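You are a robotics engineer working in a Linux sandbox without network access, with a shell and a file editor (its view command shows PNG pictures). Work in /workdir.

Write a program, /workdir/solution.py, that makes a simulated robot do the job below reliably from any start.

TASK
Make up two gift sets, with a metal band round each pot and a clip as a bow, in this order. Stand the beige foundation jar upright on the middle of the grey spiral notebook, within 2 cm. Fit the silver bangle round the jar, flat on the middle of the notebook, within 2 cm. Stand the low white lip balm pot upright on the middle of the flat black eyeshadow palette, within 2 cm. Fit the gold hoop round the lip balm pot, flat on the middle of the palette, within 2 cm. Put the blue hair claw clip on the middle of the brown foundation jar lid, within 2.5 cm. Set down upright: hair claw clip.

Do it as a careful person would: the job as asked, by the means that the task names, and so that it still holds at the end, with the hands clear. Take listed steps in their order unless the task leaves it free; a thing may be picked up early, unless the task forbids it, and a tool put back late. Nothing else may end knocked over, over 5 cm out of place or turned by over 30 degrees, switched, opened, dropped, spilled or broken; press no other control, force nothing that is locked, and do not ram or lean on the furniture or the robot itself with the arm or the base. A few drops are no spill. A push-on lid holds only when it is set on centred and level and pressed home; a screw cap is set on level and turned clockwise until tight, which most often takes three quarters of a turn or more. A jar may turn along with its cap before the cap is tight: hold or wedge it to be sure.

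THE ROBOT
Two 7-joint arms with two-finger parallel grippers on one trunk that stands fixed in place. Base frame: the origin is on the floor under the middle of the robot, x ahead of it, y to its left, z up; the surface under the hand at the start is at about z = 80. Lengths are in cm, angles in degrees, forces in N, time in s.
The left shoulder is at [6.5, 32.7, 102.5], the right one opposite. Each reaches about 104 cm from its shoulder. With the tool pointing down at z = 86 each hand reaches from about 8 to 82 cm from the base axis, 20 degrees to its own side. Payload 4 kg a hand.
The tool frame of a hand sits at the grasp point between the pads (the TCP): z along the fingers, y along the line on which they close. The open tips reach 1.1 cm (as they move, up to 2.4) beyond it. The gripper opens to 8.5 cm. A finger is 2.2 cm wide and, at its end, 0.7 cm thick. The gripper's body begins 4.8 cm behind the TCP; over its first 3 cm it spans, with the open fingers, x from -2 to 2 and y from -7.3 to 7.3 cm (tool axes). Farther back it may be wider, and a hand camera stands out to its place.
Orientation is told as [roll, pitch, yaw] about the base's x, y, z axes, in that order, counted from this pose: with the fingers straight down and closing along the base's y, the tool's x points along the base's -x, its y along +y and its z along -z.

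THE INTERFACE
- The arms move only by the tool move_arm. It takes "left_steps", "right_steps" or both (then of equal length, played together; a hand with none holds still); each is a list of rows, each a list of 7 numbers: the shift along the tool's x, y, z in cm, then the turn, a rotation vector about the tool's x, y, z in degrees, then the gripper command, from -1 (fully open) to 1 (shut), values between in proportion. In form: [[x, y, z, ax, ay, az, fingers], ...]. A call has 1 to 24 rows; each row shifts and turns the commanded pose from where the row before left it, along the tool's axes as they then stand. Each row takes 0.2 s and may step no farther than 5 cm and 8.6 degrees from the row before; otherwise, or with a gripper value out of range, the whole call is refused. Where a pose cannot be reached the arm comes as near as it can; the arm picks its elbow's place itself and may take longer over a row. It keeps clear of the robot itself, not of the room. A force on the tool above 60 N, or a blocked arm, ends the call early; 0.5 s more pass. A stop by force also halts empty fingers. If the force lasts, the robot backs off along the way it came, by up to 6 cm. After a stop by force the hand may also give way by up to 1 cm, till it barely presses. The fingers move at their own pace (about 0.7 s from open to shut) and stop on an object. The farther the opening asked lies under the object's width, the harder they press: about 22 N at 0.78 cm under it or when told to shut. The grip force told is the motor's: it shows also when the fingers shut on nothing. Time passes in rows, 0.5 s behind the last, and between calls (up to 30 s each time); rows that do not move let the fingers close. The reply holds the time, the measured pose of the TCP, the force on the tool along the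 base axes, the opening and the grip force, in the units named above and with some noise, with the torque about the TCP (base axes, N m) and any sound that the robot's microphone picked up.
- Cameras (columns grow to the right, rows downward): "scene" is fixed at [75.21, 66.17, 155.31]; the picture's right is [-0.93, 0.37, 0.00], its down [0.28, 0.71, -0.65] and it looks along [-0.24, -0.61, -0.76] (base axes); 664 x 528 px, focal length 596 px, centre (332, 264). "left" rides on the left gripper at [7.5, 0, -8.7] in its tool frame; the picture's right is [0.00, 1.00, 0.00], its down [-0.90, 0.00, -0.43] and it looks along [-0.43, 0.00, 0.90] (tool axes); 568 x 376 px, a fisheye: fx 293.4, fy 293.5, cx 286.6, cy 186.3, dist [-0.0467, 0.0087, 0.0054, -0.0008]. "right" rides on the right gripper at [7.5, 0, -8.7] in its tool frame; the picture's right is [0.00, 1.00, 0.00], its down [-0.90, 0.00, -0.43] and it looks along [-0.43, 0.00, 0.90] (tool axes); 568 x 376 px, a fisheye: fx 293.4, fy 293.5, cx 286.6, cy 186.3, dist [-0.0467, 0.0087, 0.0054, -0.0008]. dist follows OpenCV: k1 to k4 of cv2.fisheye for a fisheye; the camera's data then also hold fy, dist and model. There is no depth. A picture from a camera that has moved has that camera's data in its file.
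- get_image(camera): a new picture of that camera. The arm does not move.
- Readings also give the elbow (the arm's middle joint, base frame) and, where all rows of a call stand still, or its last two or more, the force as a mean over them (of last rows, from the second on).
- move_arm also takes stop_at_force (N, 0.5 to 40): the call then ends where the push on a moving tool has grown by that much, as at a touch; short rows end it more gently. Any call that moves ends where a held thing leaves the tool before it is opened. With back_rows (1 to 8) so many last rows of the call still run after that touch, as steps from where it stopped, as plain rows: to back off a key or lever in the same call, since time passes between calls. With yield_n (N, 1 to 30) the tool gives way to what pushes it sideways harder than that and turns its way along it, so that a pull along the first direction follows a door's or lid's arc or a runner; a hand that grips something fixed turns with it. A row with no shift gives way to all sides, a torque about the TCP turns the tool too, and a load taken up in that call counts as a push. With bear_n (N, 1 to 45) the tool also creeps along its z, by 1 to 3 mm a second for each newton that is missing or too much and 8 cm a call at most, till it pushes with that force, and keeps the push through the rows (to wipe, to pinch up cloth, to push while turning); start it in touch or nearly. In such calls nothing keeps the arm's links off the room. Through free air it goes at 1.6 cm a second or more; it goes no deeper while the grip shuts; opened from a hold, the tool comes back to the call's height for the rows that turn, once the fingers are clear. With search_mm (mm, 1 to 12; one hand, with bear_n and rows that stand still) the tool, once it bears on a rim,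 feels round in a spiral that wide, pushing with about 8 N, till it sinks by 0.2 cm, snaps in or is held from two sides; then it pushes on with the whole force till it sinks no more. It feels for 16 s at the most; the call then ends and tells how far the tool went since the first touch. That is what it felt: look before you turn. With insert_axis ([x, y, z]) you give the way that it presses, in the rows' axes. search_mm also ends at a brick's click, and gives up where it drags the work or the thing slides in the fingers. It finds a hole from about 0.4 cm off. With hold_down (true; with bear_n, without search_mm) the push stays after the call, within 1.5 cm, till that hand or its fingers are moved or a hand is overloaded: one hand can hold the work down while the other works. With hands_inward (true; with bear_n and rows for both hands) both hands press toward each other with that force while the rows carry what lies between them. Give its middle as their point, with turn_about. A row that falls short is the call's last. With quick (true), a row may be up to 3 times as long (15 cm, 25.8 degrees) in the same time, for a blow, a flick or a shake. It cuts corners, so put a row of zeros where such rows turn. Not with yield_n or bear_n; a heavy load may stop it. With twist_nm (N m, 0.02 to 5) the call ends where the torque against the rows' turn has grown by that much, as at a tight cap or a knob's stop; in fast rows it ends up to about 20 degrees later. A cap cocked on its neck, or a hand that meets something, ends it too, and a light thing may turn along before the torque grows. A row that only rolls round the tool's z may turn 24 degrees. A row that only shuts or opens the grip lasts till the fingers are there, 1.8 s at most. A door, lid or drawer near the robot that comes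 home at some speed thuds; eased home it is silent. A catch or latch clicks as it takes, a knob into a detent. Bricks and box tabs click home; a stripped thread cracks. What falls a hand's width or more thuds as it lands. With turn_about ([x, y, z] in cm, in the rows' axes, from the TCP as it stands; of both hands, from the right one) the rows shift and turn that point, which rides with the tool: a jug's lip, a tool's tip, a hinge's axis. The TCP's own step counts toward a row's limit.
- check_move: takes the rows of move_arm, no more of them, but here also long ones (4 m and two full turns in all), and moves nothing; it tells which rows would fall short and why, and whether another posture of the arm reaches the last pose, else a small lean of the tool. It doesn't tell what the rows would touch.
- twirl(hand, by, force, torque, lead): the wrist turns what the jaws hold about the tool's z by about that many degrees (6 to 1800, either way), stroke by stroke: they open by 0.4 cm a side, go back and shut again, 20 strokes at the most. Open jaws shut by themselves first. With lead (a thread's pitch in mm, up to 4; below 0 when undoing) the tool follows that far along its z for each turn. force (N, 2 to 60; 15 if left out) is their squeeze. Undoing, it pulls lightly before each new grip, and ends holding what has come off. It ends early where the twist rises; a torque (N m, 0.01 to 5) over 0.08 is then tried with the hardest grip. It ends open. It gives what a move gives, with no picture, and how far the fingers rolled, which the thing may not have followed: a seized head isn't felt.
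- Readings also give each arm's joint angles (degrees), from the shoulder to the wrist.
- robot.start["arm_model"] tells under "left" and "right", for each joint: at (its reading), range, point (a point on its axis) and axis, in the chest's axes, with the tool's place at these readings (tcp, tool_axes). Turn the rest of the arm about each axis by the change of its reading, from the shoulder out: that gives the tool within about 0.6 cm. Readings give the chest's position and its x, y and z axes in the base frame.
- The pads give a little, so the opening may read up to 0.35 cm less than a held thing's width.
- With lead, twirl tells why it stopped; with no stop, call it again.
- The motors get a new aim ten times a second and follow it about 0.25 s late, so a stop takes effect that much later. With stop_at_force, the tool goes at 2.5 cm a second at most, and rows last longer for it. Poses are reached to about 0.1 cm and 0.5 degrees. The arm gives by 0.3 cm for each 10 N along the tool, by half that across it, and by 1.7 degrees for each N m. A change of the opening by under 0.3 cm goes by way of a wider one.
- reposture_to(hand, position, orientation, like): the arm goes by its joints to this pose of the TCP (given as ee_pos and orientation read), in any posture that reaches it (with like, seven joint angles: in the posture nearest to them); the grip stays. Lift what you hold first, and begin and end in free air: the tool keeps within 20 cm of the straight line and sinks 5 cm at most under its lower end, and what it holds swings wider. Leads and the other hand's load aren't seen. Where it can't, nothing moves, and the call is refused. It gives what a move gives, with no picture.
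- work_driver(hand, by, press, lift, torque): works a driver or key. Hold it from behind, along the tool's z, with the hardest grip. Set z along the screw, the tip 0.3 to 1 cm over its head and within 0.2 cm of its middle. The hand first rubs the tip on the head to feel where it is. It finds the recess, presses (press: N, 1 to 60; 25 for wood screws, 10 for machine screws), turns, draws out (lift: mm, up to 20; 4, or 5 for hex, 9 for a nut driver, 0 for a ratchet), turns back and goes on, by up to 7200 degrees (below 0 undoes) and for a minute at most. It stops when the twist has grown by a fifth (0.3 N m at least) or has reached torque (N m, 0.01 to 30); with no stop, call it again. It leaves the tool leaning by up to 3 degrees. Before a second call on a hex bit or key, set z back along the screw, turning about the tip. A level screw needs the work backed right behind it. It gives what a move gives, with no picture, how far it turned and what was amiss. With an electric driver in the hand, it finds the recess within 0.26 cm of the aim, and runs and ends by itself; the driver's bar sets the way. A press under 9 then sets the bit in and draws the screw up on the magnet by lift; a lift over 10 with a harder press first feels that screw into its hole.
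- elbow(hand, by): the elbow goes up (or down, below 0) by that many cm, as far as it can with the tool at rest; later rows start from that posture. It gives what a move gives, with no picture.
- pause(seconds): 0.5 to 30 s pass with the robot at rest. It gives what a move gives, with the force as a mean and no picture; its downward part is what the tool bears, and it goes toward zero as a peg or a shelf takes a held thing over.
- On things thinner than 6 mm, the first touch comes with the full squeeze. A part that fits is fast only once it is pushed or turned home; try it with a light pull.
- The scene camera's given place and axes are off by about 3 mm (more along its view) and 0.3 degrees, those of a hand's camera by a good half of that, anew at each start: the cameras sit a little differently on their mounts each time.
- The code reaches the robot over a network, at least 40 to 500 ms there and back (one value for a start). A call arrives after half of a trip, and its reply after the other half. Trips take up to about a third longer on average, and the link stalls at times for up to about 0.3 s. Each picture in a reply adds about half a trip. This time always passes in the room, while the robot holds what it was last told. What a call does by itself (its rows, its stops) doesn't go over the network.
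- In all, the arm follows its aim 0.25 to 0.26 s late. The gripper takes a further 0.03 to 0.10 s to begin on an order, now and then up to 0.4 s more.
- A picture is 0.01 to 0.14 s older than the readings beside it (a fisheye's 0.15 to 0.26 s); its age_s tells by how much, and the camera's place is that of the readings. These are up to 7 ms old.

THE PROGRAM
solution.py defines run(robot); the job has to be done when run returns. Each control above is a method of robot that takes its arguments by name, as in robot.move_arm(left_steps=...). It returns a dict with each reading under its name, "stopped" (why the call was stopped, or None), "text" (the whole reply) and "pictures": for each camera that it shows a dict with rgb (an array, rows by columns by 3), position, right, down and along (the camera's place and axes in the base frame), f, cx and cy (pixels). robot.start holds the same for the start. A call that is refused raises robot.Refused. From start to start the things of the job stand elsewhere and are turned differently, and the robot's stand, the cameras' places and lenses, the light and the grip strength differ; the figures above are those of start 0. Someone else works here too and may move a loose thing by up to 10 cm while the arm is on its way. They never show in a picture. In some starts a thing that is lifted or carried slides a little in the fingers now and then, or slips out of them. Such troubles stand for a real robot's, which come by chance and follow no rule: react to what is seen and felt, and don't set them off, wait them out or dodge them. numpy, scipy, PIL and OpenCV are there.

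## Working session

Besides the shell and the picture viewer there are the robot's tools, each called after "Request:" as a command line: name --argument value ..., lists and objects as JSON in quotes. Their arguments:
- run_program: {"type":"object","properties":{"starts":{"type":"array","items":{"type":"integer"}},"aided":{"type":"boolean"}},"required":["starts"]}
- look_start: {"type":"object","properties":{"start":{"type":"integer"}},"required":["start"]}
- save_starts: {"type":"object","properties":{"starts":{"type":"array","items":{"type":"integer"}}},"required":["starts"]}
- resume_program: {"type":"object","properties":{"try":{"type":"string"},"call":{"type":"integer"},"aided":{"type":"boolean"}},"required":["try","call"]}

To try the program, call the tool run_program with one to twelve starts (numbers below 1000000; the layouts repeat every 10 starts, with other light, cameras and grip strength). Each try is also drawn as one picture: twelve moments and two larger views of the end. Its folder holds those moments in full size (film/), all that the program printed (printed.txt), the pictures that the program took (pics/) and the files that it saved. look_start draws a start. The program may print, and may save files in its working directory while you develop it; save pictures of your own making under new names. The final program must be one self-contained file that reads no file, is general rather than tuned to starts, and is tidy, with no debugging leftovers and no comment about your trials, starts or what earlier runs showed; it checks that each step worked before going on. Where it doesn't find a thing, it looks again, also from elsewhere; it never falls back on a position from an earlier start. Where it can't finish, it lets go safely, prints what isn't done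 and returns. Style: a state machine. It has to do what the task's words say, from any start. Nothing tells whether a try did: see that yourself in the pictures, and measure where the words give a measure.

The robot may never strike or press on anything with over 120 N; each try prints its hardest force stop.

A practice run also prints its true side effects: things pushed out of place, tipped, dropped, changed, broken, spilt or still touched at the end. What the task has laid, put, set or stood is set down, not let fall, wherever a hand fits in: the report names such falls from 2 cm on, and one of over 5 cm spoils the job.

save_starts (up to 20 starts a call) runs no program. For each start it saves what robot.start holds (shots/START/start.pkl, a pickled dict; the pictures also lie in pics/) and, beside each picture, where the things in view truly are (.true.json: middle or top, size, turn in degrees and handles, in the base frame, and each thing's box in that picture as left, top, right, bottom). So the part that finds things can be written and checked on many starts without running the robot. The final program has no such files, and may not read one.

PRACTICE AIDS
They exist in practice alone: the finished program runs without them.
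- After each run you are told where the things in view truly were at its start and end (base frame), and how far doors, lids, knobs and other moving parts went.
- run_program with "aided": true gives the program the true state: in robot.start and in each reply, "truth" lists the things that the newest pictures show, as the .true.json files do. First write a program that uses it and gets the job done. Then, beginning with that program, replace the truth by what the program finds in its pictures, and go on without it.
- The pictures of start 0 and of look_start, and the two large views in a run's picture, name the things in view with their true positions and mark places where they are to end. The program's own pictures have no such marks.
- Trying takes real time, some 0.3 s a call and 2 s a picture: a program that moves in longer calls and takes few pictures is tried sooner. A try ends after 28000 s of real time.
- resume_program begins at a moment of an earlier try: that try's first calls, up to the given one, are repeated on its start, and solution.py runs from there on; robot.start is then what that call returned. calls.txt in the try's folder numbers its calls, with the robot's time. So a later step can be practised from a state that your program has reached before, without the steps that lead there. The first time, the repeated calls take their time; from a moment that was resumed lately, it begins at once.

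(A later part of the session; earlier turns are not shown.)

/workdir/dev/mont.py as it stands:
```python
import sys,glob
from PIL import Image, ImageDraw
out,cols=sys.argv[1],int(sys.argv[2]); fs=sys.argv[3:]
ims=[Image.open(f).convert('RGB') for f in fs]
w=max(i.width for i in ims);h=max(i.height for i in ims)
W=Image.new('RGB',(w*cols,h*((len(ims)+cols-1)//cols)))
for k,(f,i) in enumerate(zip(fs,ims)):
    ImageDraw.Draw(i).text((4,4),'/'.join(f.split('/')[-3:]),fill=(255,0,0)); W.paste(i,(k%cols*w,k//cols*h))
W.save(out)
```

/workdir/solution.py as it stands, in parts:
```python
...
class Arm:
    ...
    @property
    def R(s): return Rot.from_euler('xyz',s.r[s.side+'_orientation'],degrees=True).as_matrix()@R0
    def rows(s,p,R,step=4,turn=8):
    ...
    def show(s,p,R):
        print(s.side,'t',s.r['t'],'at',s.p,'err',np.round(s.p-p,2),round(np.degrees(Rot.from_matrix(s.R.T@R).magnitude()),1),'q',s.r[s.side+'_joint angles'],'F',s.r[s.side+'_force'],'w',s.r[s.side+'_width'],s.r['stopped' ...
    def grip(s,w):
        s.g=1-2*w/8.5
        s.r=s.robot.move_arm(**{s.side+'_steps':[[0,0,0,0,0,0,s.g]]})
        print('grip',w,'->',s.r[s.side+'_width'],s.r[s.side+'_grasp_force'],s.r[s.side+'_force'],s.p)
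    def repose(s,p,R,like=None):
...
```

View /workdir/v/a.png

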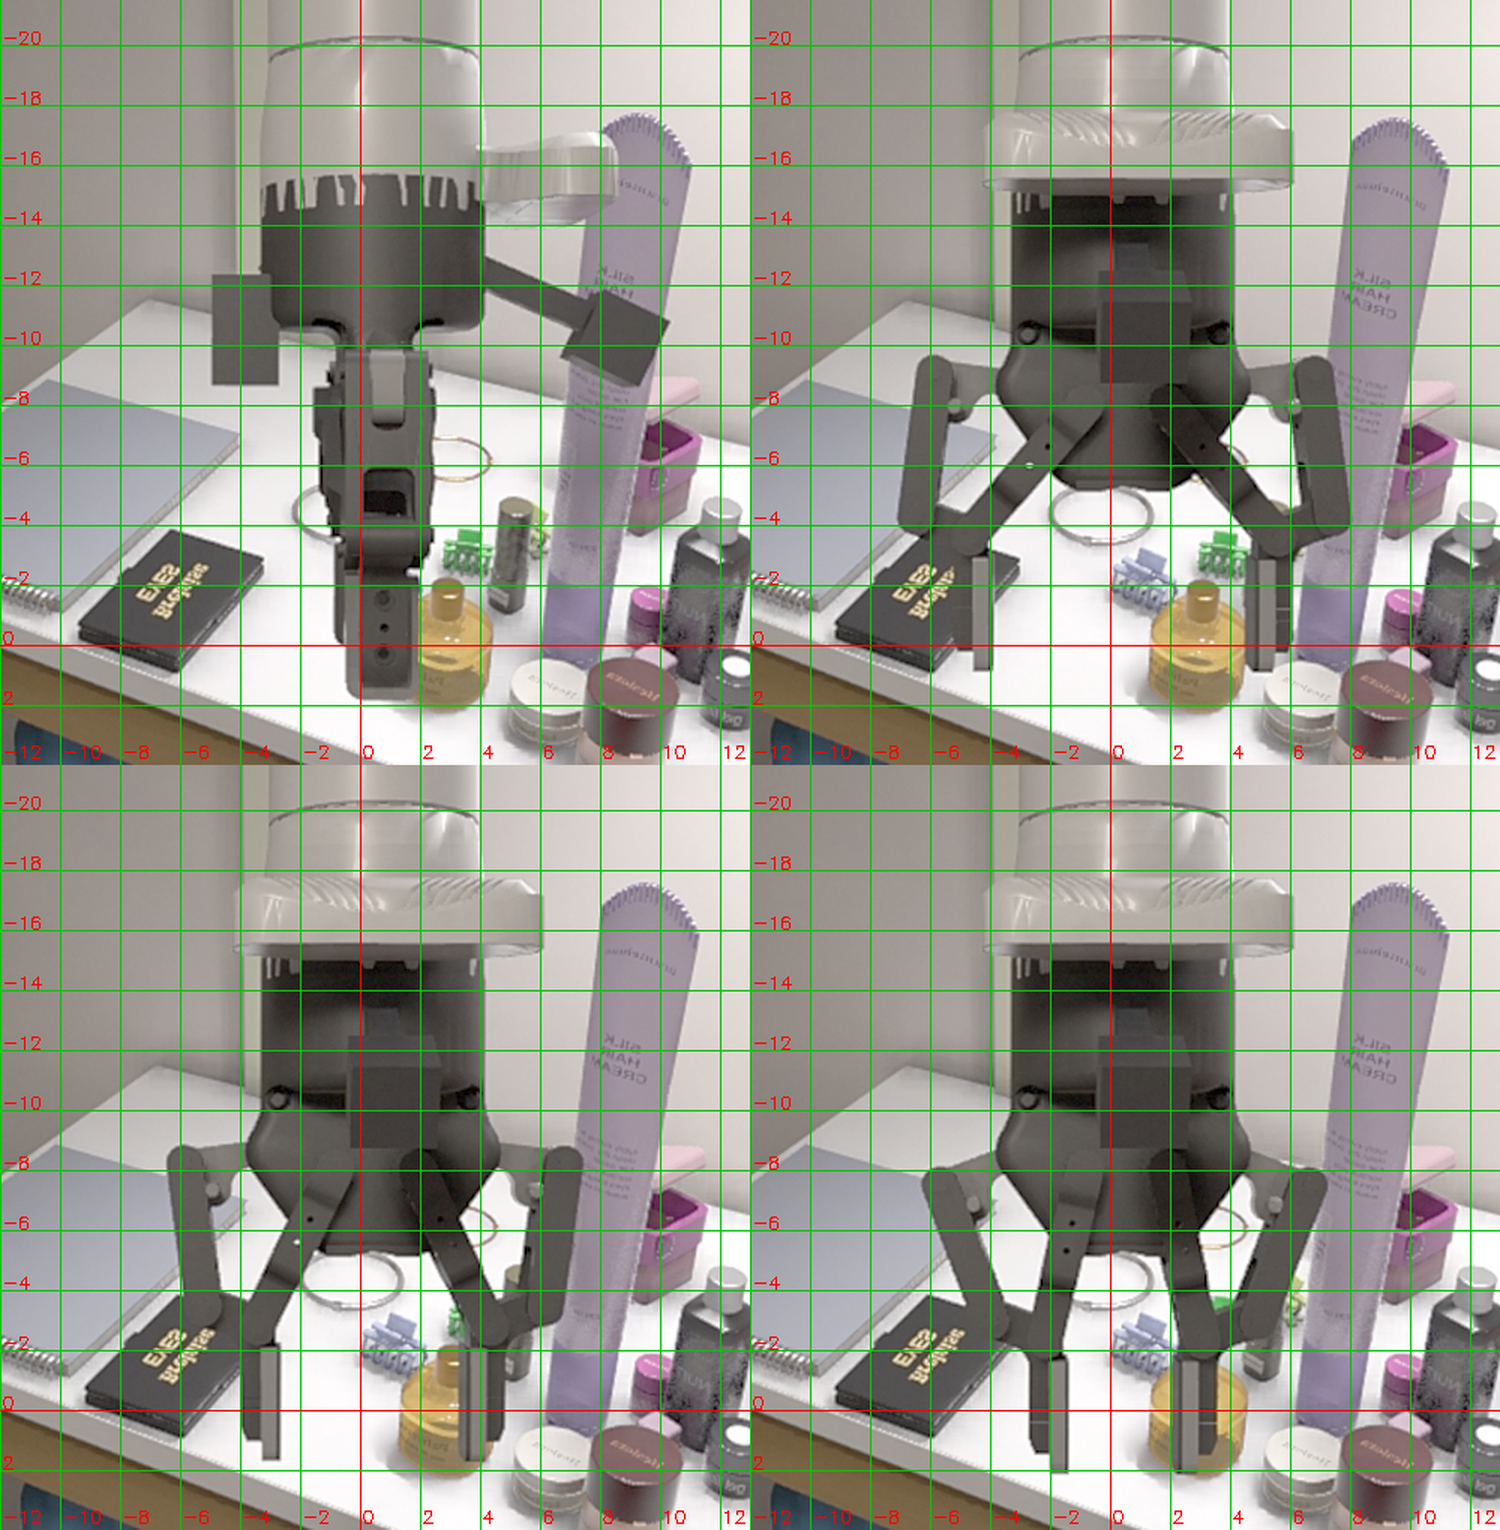

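```bash
cd /workdir; cat > dev/base.py <<'EOF'
import numpy as np, time, pickle, json
from scipy.spatial.transform import Rotation as Rot
R0=np.diag([-1.,1.,-1.])
def frame(heading,tilt,flip=True):
    R=Rot.from_euler('z',heading,degrees=True).as_matrix()@Rot.from_euler('y',-tilt,degrees=True).as_matrix()@R0
    return R@np.diag([-1.,-1.,1.]) if flip else R
def rpy(R): return [float(a) for a in Rot.from_matrix(R@R0).as_euler('xyz',degrees=True)]
def tip(w): return np.sqrt(5.75**2-(w/2-0.55)**2)-3.32
UP=np.array([0,0,1.])
class Arm:
    def __init__(s,robot,side):
        s.robot=robot;s.side=side;s.r=robot.start;s.g=1-2*min(s.r[side+'_width'],8.5)/8.5; s.sync()
    def sync(s): s.cp,s.cR=s.p,s.R
    @property
    def p(s): return np.array(s.r[s.side+'_ee_pos'])
    @property
    def w(s): return s.r[s.side+'_width']
    @property
    def R(s): return Rot.from_euler('xyz',s.r[s.side+'_orientation'],degrees=True).as_matrix()@R0
    def rows(s,p,R,step=4,turn=8):
        p0,Rc=s.cp,s.cR; rv=Rot.from_matrix(Rc.T@R).as_rotvec(degrees=True)
        n=int(max(1,np.ceil(np.linalg.norm(p-p0)/step),np.ceil(np.linalg.norm(rv)/turn)))
        out=[]
        for i in range(n):
            out.append([*map(float,Rc.T@(p-p0)/n),*map(float,rv/n),float(s.g)]); Rc=Rc@Rot.from_rotvec(rv/n,degrees=True).as_matrix()
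        return out
    def go(s,p,R=None,step=3,tag='',**kw):
        p=np.array(p,float); R=s.cR if R is None else R
        rows=s.rows(p,R,step)
        for i in range(0,len(rows),24):
            s.r=s.robot.move_arm(**{s.side+'_steps':rows[i:i+24]},**kw)
            if s.r['stopped']: break
        if s.r['stopped']: s.sync()
        else: s.cp,s.cR=p,R
        s.show(p,R,tag); return s.r['stopped']
    def show(s,p,R,tag=''):
        print(' ',tag,'t',s.r['t'],'at',s.p,'err',np.round(s.p-p,2),round(np.degrees(Rot.from_matrix(s.R.T@R).magnitude()),1),'q',np.round(s.r[s.side+'_joint angles']).astype(int),'F',s.r[s.side+'_force'],'w',s.r[s.side+'_width'],s.r[s.side+'_grasp_force'],(s.r['stopped'] or '')[:110],[l for l in s.r['text'].split('\n') if 'sound' in l or 'heard' in l or 'short' in l])
    def grip(s,w):
        s.g=1-2*w/8.5
        s.r=s.robot.move_arm(**{s.side+'_steps':[[0,0,0,0,0,0,s.g]]})
        print('  grip',w,'->',s.r[s.side+'_width'],s.r[s.side+'_grasp_force'],s.r[s.side+'_force'],s.p,s.r['stopped'])
    def repose(s,p,R,like=None):
        kw={} if like is None else {'like':like}
        s.r=s.robot.reposture_to(hand=s.side,position=[float(a) for a in p],orientation=rpy(R),**kw); s.cp,s.cR=np.array(p,float),R; s.show(np.array(p),R)
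EOF
cat dev/base.py > solution.py; cat >> solution.py <<'EOF'
T={}; LOG=[]
def note(r):
    for t in r.get('truth',[]):
        k=t['name']
        if k=='hair claw clip' and t['size'][0]<4: continue
        if k=='hair claw jaw': continue
        if k in T and np.linalg.norm(np.array(T[k]['centre'])-t['centre'])>0.35: print('    MOVED',k,T[k]['centre'],'->',t['centre'],t.get('tilt'))
        T[k]=t
def pos(k): return np.array(T[k]['centre'])
def run(robot):
    L,Rr=Arm(robot,'left'),Arm(robot,'right')
    note(robot.start)
    def look(tag,cams=('left',)):
        L.r=robot.pause(seconds=0.5)
        for c in cams:
            r=robot.get_image(camera=c); note(r)
            LOG.append(dict(tag=tag,cam=c,seen=r['truth'],truth=dict(T),p=L.p.tolist(),R=L.R.tolist(),w=L.w))
        json.dump(LOG,open('log.json','w'))
    Rr.go([28,-28,108])
    L.repose([42,30,108],frame(0,15),[0,10,0,90,0,60,0])
    look('home',('left','scene'))
    j=pos('foundation jar')
    L.go([52,0,104],frame(-35,25)); look('survey')
    L.go([*(j[:2]+[-9,-31]),102],frame(-30,30)); look('survey')
    L.go([*(j[:2]+[-14,-16]),100],frame(-25,30)); look('survey')
    L.go([*(j[:2]+[-12,-2]),100],frame(-20,35)); look('survey')
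    L.go([*(j[:2]+[-2,10]),100],frame(-50,35)); look('survey')
    SH=np.array([6.5,32.7])
    def bearing(p): return np.degrees(np.arctan2(p[1]-SH[1],p[0]-SH[0]))
    def pick(name,width,open_,h,R,pad,xy=None):
        print('PICK',name)
        L.grip(open_)
        for k in range(3):
            c=(xy() if xy else pos(name)[:2]); tgt=np.array([*c,h])-R@pad
            L.go(tgt-4*R[:,2]+5*UP,R,tag='hover'); look('hover '+name)
            c2=(xy() if xy else pos(name)[:2])
            if np.linalg.norm(c2-c)<0.3: break
        L.go(tgt+3.5*UP,R,step=2,tag='pre'); look('pre '+name)
        L.go(tgt,R,step=1,tag='down',stop_at_force=5)
        L.grip(max(0,width-1.0)); look('held '+name)
        L.go(L.cp+1.5*UP,step=1,tag='lift'); look('lifted '+name)
    def put(name,goal,h,R,pad,open_,above):
        print('PUT',name)
        for k in range(3):
            c=goal(); tgt=np.array([*c,h])-R@pad
            L.go(tgt+above*UP,R,tag='over'); look('over '+name)
            if np.linalg.norm(goal()-c)<0.3: break
        print('   held at',T[name]['centre'],T[name]['tilt'],'goal',c)
        L.go(tgt,R,step=0.8,tag='lower',stop_at_force=3)
        L.grip(open_)
        L.go(L.cp+3*UP,step=1.5);L.go(L.cp+2*UP-4*R[:,2]); look('after '+name,('left','scene'))
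        print('   put at',T[name]['centre'],T[name]['tilt'],'goal',goal())
    def up(z): L.go([*L.cp[:2],max(z,L.cp[2])],tag='up')
    nb=lambda: pos('spiral notebook')[:2]; pal=lambda: pos('eyeshadow palette')[:2]
    # jar
    pad=np.array([0,0,tip(4.7)-1.9]); R=frame(-70,32)
    pick('foundation jar',4.7,6.0,84.0,R,pad)
    up(93); L.go([*(j[:2]+[-12,-8]),93],frame(-50,32),tag='via'); R=frame(bearing(nb()),32); L.go([*nb(),93],R,tag='via')
    put('foundation jar',nb,85.4-0.5,R,pad,6.5,3)
    def ring(name,D,pot,base,potH):
        c=pos(name); t=25 if np.linalg.norm(c[:2]-SH)<77 else 32
        R=frame(bearing(c),t); pad=np.array([-1.0,0,tip(D)])
        up(92); L.go([*(c[:2]-2),92],R)
        pick(name,D,min(8.5,D+1.2),80.0,R,pad)
        up(base+potH+3); R=frame(bearing(pos(pot)),t)
        put(name,lambda: pos(pot)[:2],base+(0.5 if D>7 else 0.2),R,pad,min(8.5,D+1.2),potH+1.2)
    ring('bangle',7.4,'foundation jar',81.4,6.0)
    up(95); L.go([*(j[:2]+[-12,-6]),95],frame(-50,40),tag='via')
    pad=np.array([0,0,tip(4.5)-1.1]); R=frame(-75,40)
    pick('lip balm pot',4.5,5.6,81.9,R,pad)
    L.go(L.cp+[-2,2,3]); up(91); L.go([*(j[:2]+[-12,-8]),91],frame(-50,40),tag='via'); R=frame(bearing(pal()),40); L.go([*pal(),90],R,tag='via')
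    put('lip balm pot',pal,81.9+1.8-0.5,R,pad,6.0,3)
    ring('hoop earring',6.0,'lip balm pot',81.8,2.6)
    def clipxy():
        t=T['hair claw clip']; a=np.radians(t['yaw']); return np.array(t['centre'][:2])+0.6*np.array([-np.sin(a),np.cos(a)])
    yaw=T['hair claw clip']['yaw']+180
    R=frame(yaw,15); pad=np.array([0,0,tip(2.5)-1.2]); c=clipxy()
    up(94); L.go([*(c+[-5,-5]),94],frame(0,15)); L.go([*(c+[-3,-3]),94],R)
    pick('hair claw clip',2.4,4.2,81.7,R,pad,clipxy)
    L.go(L.cp+[-1,-1,4]);up(92); R=frame(bearing(nb()),15); L.go([*(c+[-6,-6]),92],frame(10,15))
    put('hair claw clip',lambda: pos('foundation jar')[:2],87.4+1.7-0.4,R,pad,4.5,2.5)
    up(102); L.go([42,30,108],frame(0,15)); look('end',('scene',))
EOF
```

```text
(no output)
```

Request:
run_program --starts '[0]' --aided true

```text
start 0: the program ran to its end; ended at 176 s after 165 calls; force stops 0; side effects: none; picture: runs/004_start0/film.png
truly, at the start (base frame, cm): foundation jar middle [73.5, 33.9, 82.8], turned -120.0 degrees; spiral notebook middle [48.5, -1.7, 80.7], turned -135.0 degrees; bangle middle [63.3, 7.4, 80.2], turned -65.0 degrees; lip balm pot middle [71.6, 29.3, 81.1], turned -125.0 degrees; eyeshadow palette middle [54.9, 15.9, 80.4], turned 67.0 degrees; hoop earring middle [72.7, 2.1, 80.2], turned -64.0 degrees; hair claw clip middle [66.5, 16.6, 81.6], turned -125.0 degrees; foundation jar lid middle [73.5, 33.9, 84.7], turned -120.0 degrees; notebook cover middle [49.2, -1.8, 81.0], turned to -0.0 degrees (shut 0.0, open 180.0); eyeshadow palette lid middle [55.0, 15.9, 81.3], turned to -0.0 degrees (shut 0.0, open 120.0); perfume bottle cap middle [67.2, 24.4, 85.9], turned -120.0 degrees; perfume bottle middle [67.2, 24.4, 83.1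], turned -120.0 degrees; hair cream tube middle [75.7, 24.4, 96.7], turned -117.0 degrees; lip balm pot lid middle [71.6, 29.3, 82.1], turned -125.0 degrees; hair claw clip middle [68.9, 20.1, 81.2], turned -147.0 degrees; hair claw jaw middle [67.6, 15.9, 81.4], turned to -0.0 degrees (shut 0.0, open 50.0)
truly, at the end (base frame, cm): foundation jar middle [48.5, -1.8, 83.9], turned -89.0 degrees; spiral notebook middle [48.5, -1.7, 80.7], turned -135.0 degrees; bangle middle [48.6, -1.7, 81.3], turned -82.0 degrees; lip balm pot middle [54.9, 15.9, 82.6], turned -68.0 degrees; eyeshadow palette middle [54.9, 15.9, 80.4], turned 67.0 degrees; hoop earring middle [70.3, -5.8, 80.2], turned -73.0 degrees; hair claw clip middle [48.8, -1.3, 88.7], turned 141.0 degrees; foundation jar lid middle [48.5, -1.8, 85.8], turned -89.0 degrees; lip balm pot lid middle [54.9, 15.9, 83.6], turned -68.0 degrees; eyeshadow palette lid middle [55.0, 15.9, 81.3], turned to -0.0 degrees (shut 0.0, open 120.0); perfume bottle cap middle [67.2, 24.4, 85.9], turned -120.0 degrees; perfume bottle middle [67.2, 24.4, 83.1], turned -120.0 degrees; hair cream tube middle [75.7, 24.4, 96.7], turned -117.0 degrees; hair claw jaw middle [48.0, -2.2, 88.5], turned to -0.0 degrees (shut 0.0, open 50.0); hair claw clip middle [68.9, 20.1, 81.2], turned -147.0 degrees; hair claw jaw middle [69.4, 19.2, 80.9], turned to -0.0 degrees (shut 0.0, open 50.0)
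truly, parts that move: notebook cover turns from 0 (shut) to 180 (open) degrees: -0 at the start, -0 to -0 on the way, -0 at the end; eyeshadow palette lid turns from 0 (shut) to 120 (open) degrees: -0 at the start, -0 to -0 on the way, -0 at the end; hair claw jaw turns from 0 (shut) to 50 (open) degrees: -0 at the start, -0 to -0 on the way, -0 at the end; hair claw jaw turns from 0 (shut) to 50 (open) degrees: -0 at the start, -0 to -0 on the way, -0 at the end; hair claw jaw turns from 0 (shut) to 50 (open) degrees: -0 at the start, -0 to -0 on the way, -0 at the end; hair claw jaw turns from 0 (shut) to 50 (open) degrees: -0 at the start, -0 to -0 on the way, -0 at the end; hair cream tube flip lid turns from 0 (shut) to 150 (open) degrees: -0 at the start, -0 to -0 on the way, -0 at the end; hair claw jaw turns from 0 (shut) to 50 (open) degrees: -0 at the start, -0 to -0 on the way, -0 at the end
   t 143.5 at [62.21 11.22 93.97] err [ 0.22 -0.04 -0.03] 0.4 q [ 54  44  57  80 -38  61   5] F [0.3, 0.2, -1.0] w 7.17 0.2  []
   t 145.7 at [64.05 13.39 93.98] err [ 0.06  0.13 -0.02] 0.4 q [ 53  58  72  63 -42  81 -51] F [0.3, -0.1, 0.0] w 7.17 0.0  []
PICK hair claw clip
  grip 4.2 -> 4.2 0.1 [-1.1, -0.2, 0.3] [63.99 13.31 93.96] None
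  hover t 147.8 at [66.12 15.24 91.65] err [-0.1   0.08 -0.06] 0.4 q [ 50  60  70  62 -43  79 -50] F [-0.5, -0.6, -0.8] w 4.2 0.2  []
  pre t 150.2 at [66.68 16.29 86.32] err [-0.14  0.29 -0.03] 0.4 q [ 49  63  67  66 -45  73 -48] F [0.2, -0.2, 0.5] w 4.2 0.1  []
  down t 153.5 at [66.7  16.09 82.67] err [-0.12  0.09 -0.18] 0.4 q [ 49  66  66  68 -47  69 -48] F [-0.5, -0.6, -0.9] w 4.2 0.1  []
  grip 1.4 -> 2.41 21.5 [-0.4, 0.8, 0.2] [66.69 16.09 82.66] None
  lift t 156.8 at [66.68 16.05 84.16] err [-0.14  0.05 -0.19] 0.4 q [ 49  65  67  67 -46  71 -48] F [0.3, 0.7, 0.1] w 2.41 21.1  []
    MOVED hair claw clip [66.4, 16.7, 81.6] -> [66.4, 16.7, 83.1] 0
   t 159.1 at [65.75 15.23 88.21] err [-0.07  0.23 -0.14] 0.4 q [ 51  62  69  66 -45  75 -49] F [0.6, 0.1, -0.7] w 2.41 21.5  []
  up t 160.0 at [65.72 15.23 91.99] err [-0.1   0.23 -0.01] 0.4 q [ 50  59  70  63 -42  79 -50] F [0.0, -0.2, 0.1] w 2.41 20.7  []
   t 161.8 at [60.97 10.33 92.09] err [-0.02  0.07  0.09] 0.2 q [ 59  47  60  82 -40  60  -6] F [-0.4, 0.5, -0.6] w 2.41 21.4  []
PUT hair claw clip
  over t 163.8 at [48.27 -1.59 92.18] err [ 0.01  0.02 -0.17] 0.2 q [ 69  34  47  96 -36  49  30] F [-0.1, 0.5, 1.3] w 2.41 21.1  []
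    MOVED hair claw clip [66.4, 16.7, 83.1] -> [48.9, -1.4, 91.1] 0
   held at [48.9, -1.4, 91.1] 0 goal [48.5 -1.8]
  lower t 166.6 at [48.19 -1.53 89.78] err [-0.07  0.08 -0.07] 0.3 q [ 68  36  45  98 -38  46  32] F [-0.1, -0.1, -1.0] w 2.41 21.2  []
  grip 4.5 -> 4.49 0.1 [0.3, 0.4, 0.2] [48.19 -1.53 89.77] None
   t 168.6 at [48.22 -1.63 93.03] err [-0.04 -0.02  0.18] 0.3 q [ 69  34  47  95 -35  50  29] F [0.1, -0.6, 0.2] w 4.49 0.1  []
   t 169.5 at [47.46 -1.04 98.56] err [-0.   -0.09 -0.15] 0.3 q [ 72  29  51  91 -31  57  25] F [0.2, -0.1, -0.4] w 4.49 0.1  []
    MOVED hair claw clip [48.9, -1.4, 91.1] -> [48.8, -1.3, 88.7] 0
   put at [48.8, -1.3, 88.7] 0 goal [48.5 -1.8]
  up t 171.9 at [ 47.53  -0.82 101.93] err [ 0.07  0.13 -0.07] 0.3 q [ 73  27  52  87 -28  62  23] F [-0.2, 0.1, -0.5] w 4.49 0.0  []
   t 174.7 at [ 42.1   29.92 107.96] err [ 0.1  -0.08 -0.04] 0.4 q [ 83 -13  64 107  18  66 -24] F [0.7, 0.8, 0.7] w 4.49 0.1  []
```

```bash
cd /workdir; cat runs/004_start0/printed.txt | cut -c1-230
```

```text
   t 2.4 at [ 27.98 -27.89 107.98] err [-0.02  0.11 -0.02] 0.3 q [ -2 -12 -11 110  -2  81 172] F [-0.4, -1.0, -0.3] w 8.52 0.1  []
   t 10.5 at [ 41.97  29.99 107.95] err [-0.03 -0.01 -0.05] 0.3 q [  4  -3  -1 106   1  63  -6] F [-0.2, 0.1, -0.3] w 8.5 0.1  []
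   t 14.8 at [5.2100e+01 6.0000e-02 1.0392e+02] err [ 0.1   0.06 -0.08] 0.2 q [ 21  21 -21  89  12  47 -10] F [-0.3, 0.7, 0.1] w 8.5 0.1  []
   t 17.5 at [ 64.59   2.92 101.97] err [ 0.09  0.02 -0.03] 0.1 q [ 15  31 -18  79  13  42  -6] F [-0.2, -0.1, 0.0] w 8.5 0.2  []
   t 20.5 at [ 59.6   17.74 100.08] err [ 0.1  -0.16  0.08] 0.2 q [ -4  20 -22 101   5  31   7] F [0.2, 0.3, 0.5] w 8.5 0.0  []
   t 23.2 at [ 61.46  32.03 100.05] err [-0.04  0.13  0.05] 0.3 q [-31  21 -31 104  -7  26  30] F [0.1, -0.9, -0.6] w 8.5 0.0  []
   t 26.2 at [71.6  44.15 99.99] err [ 0.1   0.25 -0.01] 0.1 q [-42  50 -43  59   0  64  66] F [-0.4, 0.0, 0.0] w 8.5 0.1  []
PICK foundation jar
  grip 6.0 -> 6.03 0.0 [0.1, 0.1, 0.3] [71.61 44.14 99.91] None
  hover t 29.9 at [72.64 36.09 92.71] err [-0.09  0.08  0.11] 0.1 q [-32  59 -43  52   5  70  77] F [-0.2, -0.8, 0.6] w 6.03 0.1  []
  pre t 32.4 at [73.54 33.98 87.56] err [ 0.08 -0.04 -0.14] 0.2 q [-30  63 -42  55   6  63  77] F [0.2, 0.0, 0.7] w 6.03 0.1  []
  down t 35.6 at [73.44 34.   84.27] err [-0.02 -0.02  0.07] 0.2 q [-31  65 -42  57   6  60  78] F [0.7, 0.4, 0.3] w 6.03 0.1  []
  grip 3.7 -> 4.67 18.7 [0.8, 0.2, -0.1] [73.45 34.01 84.27] None
  lift t 38.9 at [73.57 33.95 85.72] err [ 0.11 -0.07  0.02] 0.1 q [-30  64 -42  56   6  61  78] F [0.1, 0.7, -0.7] w 4.67 18.9  []
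    MOVED foundation jar [73.5, 33.9, 82.8] -> [73.7, 33.9, 84.2] 0
    MOVED foundation jar lid [73.5, 33.9, 84.7] -> [73.7, 33.9, 86.1] 0
  up t 41.3 at [73.51 34.05 93.  ] err [0.05 0.03 0.  ] 0.3 q [-30  59 -42  51   5  70  76] F [0.4, 0.1, -1.7] w 4.67 19.0  []
  via t 43.0 at [61.46 25.93 92.99] err [-0.04  0.03 -0.01] 0.2 q [-34  37 -42  98  -3  32  55] F [-0.2, 0.0, -1.8] w 4.67 19.0  []
  via t 46.5 at [48.59 -1.8  92.89] err [ 0.09 -0.1  -0.11] 0.2 q [ 39  23  -1 112   1  13  -1] F [-0.9, 0.1, -0.7] w 4.67 18.6  []
PUT foundation jar
  over t 48.2 at [48.48 -1.8  88.06] err [ 0.08 -0.18 -0.04] 0.2 q [ 39  28   0 116   1   4  -1] F [-0.2, -0.2, -1.2] w 4.67 18.6  []
    MOVED foundation jar [73.7, 33.9, 84.2] -> [48.6, -1.9, 86.6] 0
    MOVED foundation jar lid [73.7, 33.9, 86.1] -> [48.6, -1.9, 88.5] 0
   held at [48.6, -1.9, 86.6] 0 goal [48.5 -1.7]
  lower t 51.5 at [48.4  -1.76 85.37] err [-0.   -0.14  0.27] 0.2 q [ 39  31   0 117   1  -1  -1] F [0.8, 0.2, 0.4] w 4.67 19.0 stopped in row 4 (left hand): the force on the tool changed by as much as was asked; the commanded pos
  grip 6.5 -> 6.51 0.1 [0.6, 0.1, -0.8] [48.4  -1.76 85.36] None
   t 53.5 at [48.51 -1.76 88.23] err [ 0.11  0.   -0.14] 0.0 q [ 39  28   0 115   1   5  -1] F [0.3, -0.2, 0.5] w 6.51 0.0  []
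   t 54.4 at [46.83 -0.35 93.81] err [0.07 0.07 0.05] 0.0 q [ 38  19  -1 115   1  13  -1] F [-0.1, -0.1, -0.2] w 6.51 0.0  []
    MOVED foundation jar [48.6, -1.9, 86.6] -> [48.5, -1.8, 83.9] 0
    MOVED foundation jar lid [48.6, -1.9, 88.5] -> [48.5, -1.8, 85.8] 0
   put at [48.5, -1.8, 83.9] 0 goal [48.5 -1.7]
  up t 56.5 at [46.82 -0.4  93.81] err [0.06 0.02 0.05] 0.0 q [ 38  19  -1 115   1  13  -1] F [0.1, 0.6, -0.4] w 6.51 0.1  []
   t 58.3 at [61.25  5.46 91.97] err [-0.05  0.06 -0.03] 0.4 q [29 33  3 92 -1 31 -2] F [-0.2, 0.0, -0.7] w 6.51 0.0  []
PICK bangle
  grip 8.5 -> 8.52 0.1 [0.2, -0.5, 0.2] [61.28  5.38 91.99] None
  hover t 60.2 at [62.02  8.11 90.29] err [ 0.01  0.13 -0.11] 0.4 q [24 34  1 94 -2 28  2] F [-1.0, -1.2, 0.0] w 8.52 0.1  []
  pre t 62.6 at [63.57  7.28 85.18] err [ 0.02 -0.01 -0.09] 0.4 q [24 40  1 93 -2 22  2] F [0.5, 0.0, 0.7] w 8.49 0.0  []
  down t 65.8 at [63.62  7.54 81.71] err [ 0.07  0.25 -0.06] 0.4 q [24 43  0 94 -2 18  2] F [0.3, 0.2, 0.5] w 8.49 0.0  []
  grip 6.4 -> 7.26 21.2 [-0.1, 0.0, 2.4] [63.59  7.51 81.92] None
  lift t 69.4 at [63.51  7.51 83.22] err [-0.04  0.22 -0.05] 0.4 q [24 42  1 94 -2 20  2] F [0.2, -1.6, 0.1] w 7.26 21.0  []
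    MOVED bangle [63.4, 7.6, 80.3] -> [63.3, 7.6, 81.6] 0
  up t 71.8 at [63.45  7.57 90.1 ] err [-0.1   0.28 -0.3 ] 0.4 q [24 36  1 90 -2 29  2] F [0.5, 0.6, -1.2] w 7.26 21.4  []
PUT bangle
  over t 73.7 at [48.59 -1.6  90.58] err [-0.12  0.38 -0.29] 0.1 q [ 37  27  -2 106   2  22  -1] F [-0.2, 0.0, -0.5] w 7.26 21.0  []
    MOVED bangle [63.3, 7.6, 81.6] -> [48.4, -1.5, 88.9] 0
   held at [48.4, -1.5, 88.9] 0 goal [48.5 -1.8]
  lower t 78.4 at [48.75 -1.86 83.51] err [ 0.04  0.12 -0.16] 0.1 q [ 38  35  -1 110   2  11  -2] F [0.6, -0.7, 0.0] w 7.26 21.8  []
  grip 8.5 -> 8.52 0.1 [-0.5, -0.7, -0.5] [48.74 -1.85 83.5 ] None
   t 80.4 at [48.66 -1.74 86.58] err [-0.05  0.24 -0.09] 0.1 q [ 38  31  -2 109   2  16  -1] F [-0.6, 0.1, 0.2] w 8.52 0.2  []
   t 81.3 at [47.36 -0.75 92.26] err [-0.05  0.15 -0.04] 0.1 q [ 37  24  -2 108   2  24  -1] F [-0.5, 0.4, -0.4] w 8.52 0.1  []
    MOVED bangle [48.4, -1.5, 88.9] -> [48.6, -1.7, 81.3] 0
   put at [48.6, -1.7, 81.3] 0 goal [48.5 -1.8]
  up t 84.2 at [47.42 -0.61 94.96] err [ 0.01  0.29 -0.04] 0.1 q [ 37  21  -3 106   2  29  -1] F [0.2, -0.1, 0.0] w 8.52 0.1  []
  via t 87.1 at [61.32 28.3  94.85] err [-0.18  0.4  -0.15] 0.2 q [-42  36 -43 102 -21  30  76] F [0.1, -1.0, -0.4] w 8.52 0.1  []
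PICK lip balm pot
  grip 5.6 -> 5.63 0.0 [0.0, -1.3, 0.6] [61.32 28.28 94.88] None
  hover t 89.6 at [70.71 32.67 90.62] err [-0.05  0.22 -0.17] 0.4 q [-34  60 -40  59  -7  65  90] F [0.6, 0.2, 0.5] w 5.63 0.1  []
  pre t 92.0 at [71.56 30.23 86.03] err [ 0.14  0.26 -0.19] 0.4 q [-31  63 -39  61  -7  59  90] F [-0.3, 0.2, 0.6] w 5.63 0.1  []
  down t 95.2 at [71.33 30.03 82.41] err [-0.09  0.06 -0.31] 0.4 q [-31  66 -39  63  -6  56  92] F [-0.8, -1.0, 0.2] w 5.63 0.0  []
  grip 3.5 -> 4.44 18.7 [0.4, -0.6, 0.4] [71.33 30.02 82.41] None
  lift t 98.7 at [71.4  30.1  83.93] err [-0.02  0.13 -0.29] 0.4 q [-31  65 -39  63  -6  57  91] F [-0.2, 0.5, -0.6] w 4.44 19.1  []
    MOVED lip balm pot [71.5, 29.3, 81.1] -> [71.6, 29.3, 82.6] 0
    MOVED lip balm pot lid [71.5, 29.3, 82.1] -> [71.6, 29.3, 83.6] 0
   t 101.0 at [69.48 32.14 86.87] err [ 0.06  0.17 -0.35] 0.4 q [-35  61 -40  65  -7  59  92] F [-0.6, 0.5, 0.1] w 4.44 19.1  []
  up t 102.0 at [69.5  32.01 90.74] err [ 0.08  0.04 -0.26] 0.3 q [-34  58 -40  64  -8  63  89] F [0.9, -0.2, -1.6] w 4.44 18.7  []
  via t 103.6 at [61.47 25.91 90.88] err [-0.03  0.01 -0.12] 0.4 q [-39  41 -43 105 -20  22  76] F [-0.5, -0.3, -0.6] w 4.44 18.3  []
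  via t 105.9 at [55.08 16.22 90.05] err [0.18 0.32 0.05] 0.4 q [ -5  27 -31 127 -48 -17  53] F [0.4, -0.9, 0.1] w 4.44 18.9  []
PUT lip balm pot
  over t 106.9 at [54.35 16.2  86.91] err [ 0.1   0.07 -0.11] 0.4 q [ -8  33 -36 129 -42 -26  49] F [-0.4, -0.1, -0.4] w 4.44 19.3  []
    MOVED lip balm pot [71.6, 29.3, 82.6] -> [55.1, 15.9, 85.7] 0
    MOVED lip balm pot lid [71.6, 29.3, 83.6] -> [55.1, 15.9, 86.7] 0
   held at [55.1, 15.9, 85.7] 0 goal [54.9 15.9]
  lower t 109.9 at [54.1  16.18 84.04] err [-0.15  0.05  0.02] 0.4 q [ -8  39 -37 131 -38 -32  45] F [0.8, 0.5, -0.2] w 4.44 18.8  []
  grip 6.0 -> 6.0 0.2 [-0.4, -0.3, 0.6] [54.2  16.12 84.03] None
   t 112.0 at [54.24 16.04 86.93] err [-0.01 -0.09 -0.09] 0.4 q [ -8  33 -36 130 -43 -26  49] F [0.3, -0.2, -0.3] w 6.0 0.1  []
   t 113.0 at [51.94 17.   92.01] err [ 0.12  0.03 -0.08] 0.5 q [ -7  21 -32 131 -50 -14  53] F [0.2, 0.7, -0.4] w 6.0 0.1  []
    MOVED lip balm pot [55.1, 15.9, 85.7] -> [54.9, 15.9, 82.6] 0
    MOVED lip balm pot lid [55.1, 15.9, 86.7] -> [54.9, 15.9, 83.6] 0
   put at [54.9, 15.9, 82.6] 0 goal [54.9 15.9]
  up t 115.1 at [51.95 16.97 92.03] err [ 0.13  0.   -0.06] 0.4 q [ -7  21 -32 131 -50 -14  53] F [-0.2, 0.7, 1.2] w 6.0 0.1  []
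   t 118.3 at [70.69  0.44 91.84] err [-0.01  0.34 -0.16] 0.4 q [ 48  51  46  67 -46  52  25] F [0.3, -0.2, -0.8] w 6.0 0.1  []
PICK hoop earring
  grip 7.2 -> 7.19 0.1 [0.7, 0.5, 0.9] [70.66  0.45 91.81] None
  hover t 120.2 at [71.31  3.   90.73] err [ 0.04  0.24 -0.02] 0.4 q [ 45  51  44  70 -47  50  28] F [0.2, 0.1, 0.3] w 7.19 0.0  []
  pre t 122.6 at [72.87  2.15 85.39] err [ 0.07  0.1  -0.24] 0.4 q [ 43  56  41  68 -49  46  29] F [-0.1, 0.5, 0.9] w 7.19 0.1  []
    MOVED hoop earring [72.7, 2.1, 80.2] -> [70.3, -5.8, 80.2] 0
  down t 125.8 at [72.71  2.09 81.95] err [-0.09  0.04 -0.18] 0.4 q [ 43  59  40  70 -52  42  32] F [0.4, 0.5, 0.0] w 7.19 0.1  []
  grip 5.0 -> 5.0 0.0 [-0.1, 2.2, 3.2] [72.83  2.25 82.34] None
  lift t 129.0 at [72.72  2.09 83.57] err [-0.08  0.04 -0.06] 0.4 q [ 43  57  40  69 -51  44  31] F [-0.3, 0.2, -0.7] w 5.0 0.2  []
  up t 131.2 at [72.83  2.29 87.34] err [ 0.03  0.24 -0.06] 0.4 q [ 44  55  42  67 -48  48  28] F [0.1, -0.3, -0.4] w 5.0 0.0  []
PUT hoop earring
  over t 133.3 at [54.69 15.81 87.79] err [-0.31 -0.05 -0.14] 0.5 q [ 47  30  38 116 -56  24  52] F [-0.2, 0.9, -0.1] w 5.0 0.0  []
   held at [70.3, -5.8, 80.2] 0 goal [54.9 15.9]
  lower t 136.7 at [54.99 16.06 84.16] err [-0.01  0.2   0.03] 0.4 q [ 39  33  29 117 -65  18  61] F [0.2, 0.4, -0.6] w 5.0 0.0  []
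  grip 7.2 -> 7.17 0.0 [-0.6, -0.2, 0.4] [54.98 15.98 84.18] None
   t 139.0 at [54.88 16.05 87.29] err [-0.12  0.19  0.16] 0.4 q [ 45  30  36 115 -56  23  52] F [0.1, -0.8, 0.8] w 7.17 0.1  []
   t 140.0 at [53.24 16.56 92.92] err [-0.17  0.14  0.17] 0.5 q [ 55  24  49 115 -45  31  42] F [-0.2, 0.0, -0.4] w 7.17 0.1  []
   put at [70.3, -5.8, 80.2] 0 goal [54.9 15.9]
  up t 142.1 at [53.45 16.46 94.01] err [0.04 0.04 0.01] 0.4 q [ 57  24  51 113 -42  33  39] F [0.6, -0.6, 0.3] w 7.17 0.1  []
   t 143.5 at [62.21 11.22 93.97] err [ 0.22 -0.04 -0.03] 0.4 q [ 54  44  57  80 -38  61   5] F [0.3, 0.2, -1.0] w 7.17 0.2  []
   t 145.7 at [64.05 13.39 93.98] err [ 0.06  0.13 -0.02] 0.4 q [ 53  58  72  63 -42  81 -51] F [0.3, -0.1, 0.0] w 7.17 0.0  []
PICK hair claw clip
  grip 4.2 -> 4.2 0.1 [-1.1, -0.2, 0.3] [63.99 13.31 93.96] None
  hover t 147.8 at [66.12 15.24 91.65] err [-0.1   0.08 -0.06] 0.4 q [ 50  60  70  62 -43  79 -50] F [-0.5, -0.6, -0.8] w 4.2 0.2  []
  pre t 150.2 at [66.68 16.29 86.32] err [-0.14  0.29 -0.03] 0.4 q [ 49  63  67  66 -45  73 -48] F [0.2, -0.2, 0.5] w 4.2 0.1  []
  down t 153.5 at [66.7  16.09 82.67] err [-0.12  0.09 -0.18] 0.4 q [ 49  66  66  68 -47  69 -48] F [-0.5, -0.6, -0.9] w 4.2 0.1  []
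  grip 1.4 -> 2.41 21.5 [-0.4, 0.8, 0.2] [66.69 16.09 82.66] None
  lift t 156.8 at [66.68 16.05 84.16] err [-0.14  0.05 -0.19] 0.4 q [ 49  65  67  67 -46  71 -48] F [0.3, 0.7, 0.1] w 2.41 21.1  []
    MOVED hair claw clip [66.4, 16.7, 81.6] -> [66.4, 16.7, 83.1] 0
   t 159.1 at [65.75 15.23 88.21] err [-0.07  0.23 -0.14] 0.4 q [ 51  62  69  66 -45  75 -49] F [0.6, 0.1, -0.7] w 2.41 21.5  []
  up t 160.0 at [65.72 15.23 91.99] err [-0.1   0.23 -0.01] 0.4 q [ 50  59  70  63 -42  79 -50] F [0.0, -0.2, 0.1] w 2.41 20.7  []
   t 161.8 at [60.97 10.33 92.09] err [-0.02  0.07  0.09] 0.2 q [ 59  47  60  82 -40  60  -6] F [-0.4, 0.5, -0.6] w 2.41 21.4  []
PUT hair claw clip
  over t 163.8 at [48.27 -1.59 92.18] err [ 0.01  0.02 -0.17] 0.2 q [ 69  34  47  96 -36  49  30] F [-0.1, 0.5, 1.3] w 2.41 21.1  []
    MOVED hair claw clip [66.4, 16.7, 83.1] -> [48.9, -1.4, 91.1] 0
   held at [48.9, -1.4, 91.1] 0 goal [48.5 -1.8]
  lower t 166.6 at [48.19 -1.53 89.78] err [-0.07  0.08 -0.07] 0.3 q [ 68  36  45  98 -38  46  32] F [-0.1, -0.1, -1.0] w 2.41 21.2  []
  grip 4.5 -> 4.49 0.1 [0.3, 0.4, 0.2] [48.19 -1.53 89.77] None
   t 168.6 at [48.22 -1.63 93.03] err [-0.04 -0.02  0.18] 0.3 q [ 69  34  47  95 -35  50  29] F [0.1, -0.6, 0.2] w 4.49 0.1  []
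   t 169.5 at [47.46 -1.04 98.56] err [-0.   -0.09 -0.15] 0.3 q [ 72  29  51  91 -31  57  25] F [0.2, -0.1, -0.4] w 4.49 0.1  []
    MOVED hair claw clip [48.9, -1.4, 91.1] -> [48.8, -1.3, 88.7] 0
   put at [48.8, -1.3, 88.7] 0 goal [48.5 -1.8]
  up t 171.9 at [ 47.53  -0.82 101.93] err [ 0.07  0.13 -0.07] 0.3 q [ 73  27  52  87 -28  62  23] F [-0.2, 0.1, -0.5] w 4.49 0.0  []
   t 174.7 at [ 42.1   29.92 107.96] err [ 0.1  -0.08 -0.04] 0.4 q [ 83 -13  64 107  18  66 -24] F [0.7, 0.8, 0.7] w 4.49 0.1  []
```

```bash
cd /workdir; ls runs/004_start0/pics/*left.png | wc -l; python3 dev/mont.py v/a.png 3 $(ls runs/004_start0/pics/*left.png | sed -n 2,13p); python3 dev/mont.py v/b.png 3 $(ls runs/004_start0/pics/*left.png | sed -n 14,25p); python3 dev/mont.py v/c.png 3 $(ls runs/004_start0/pics/*left.png | sed -n 26,37p)
```

```text
37
```

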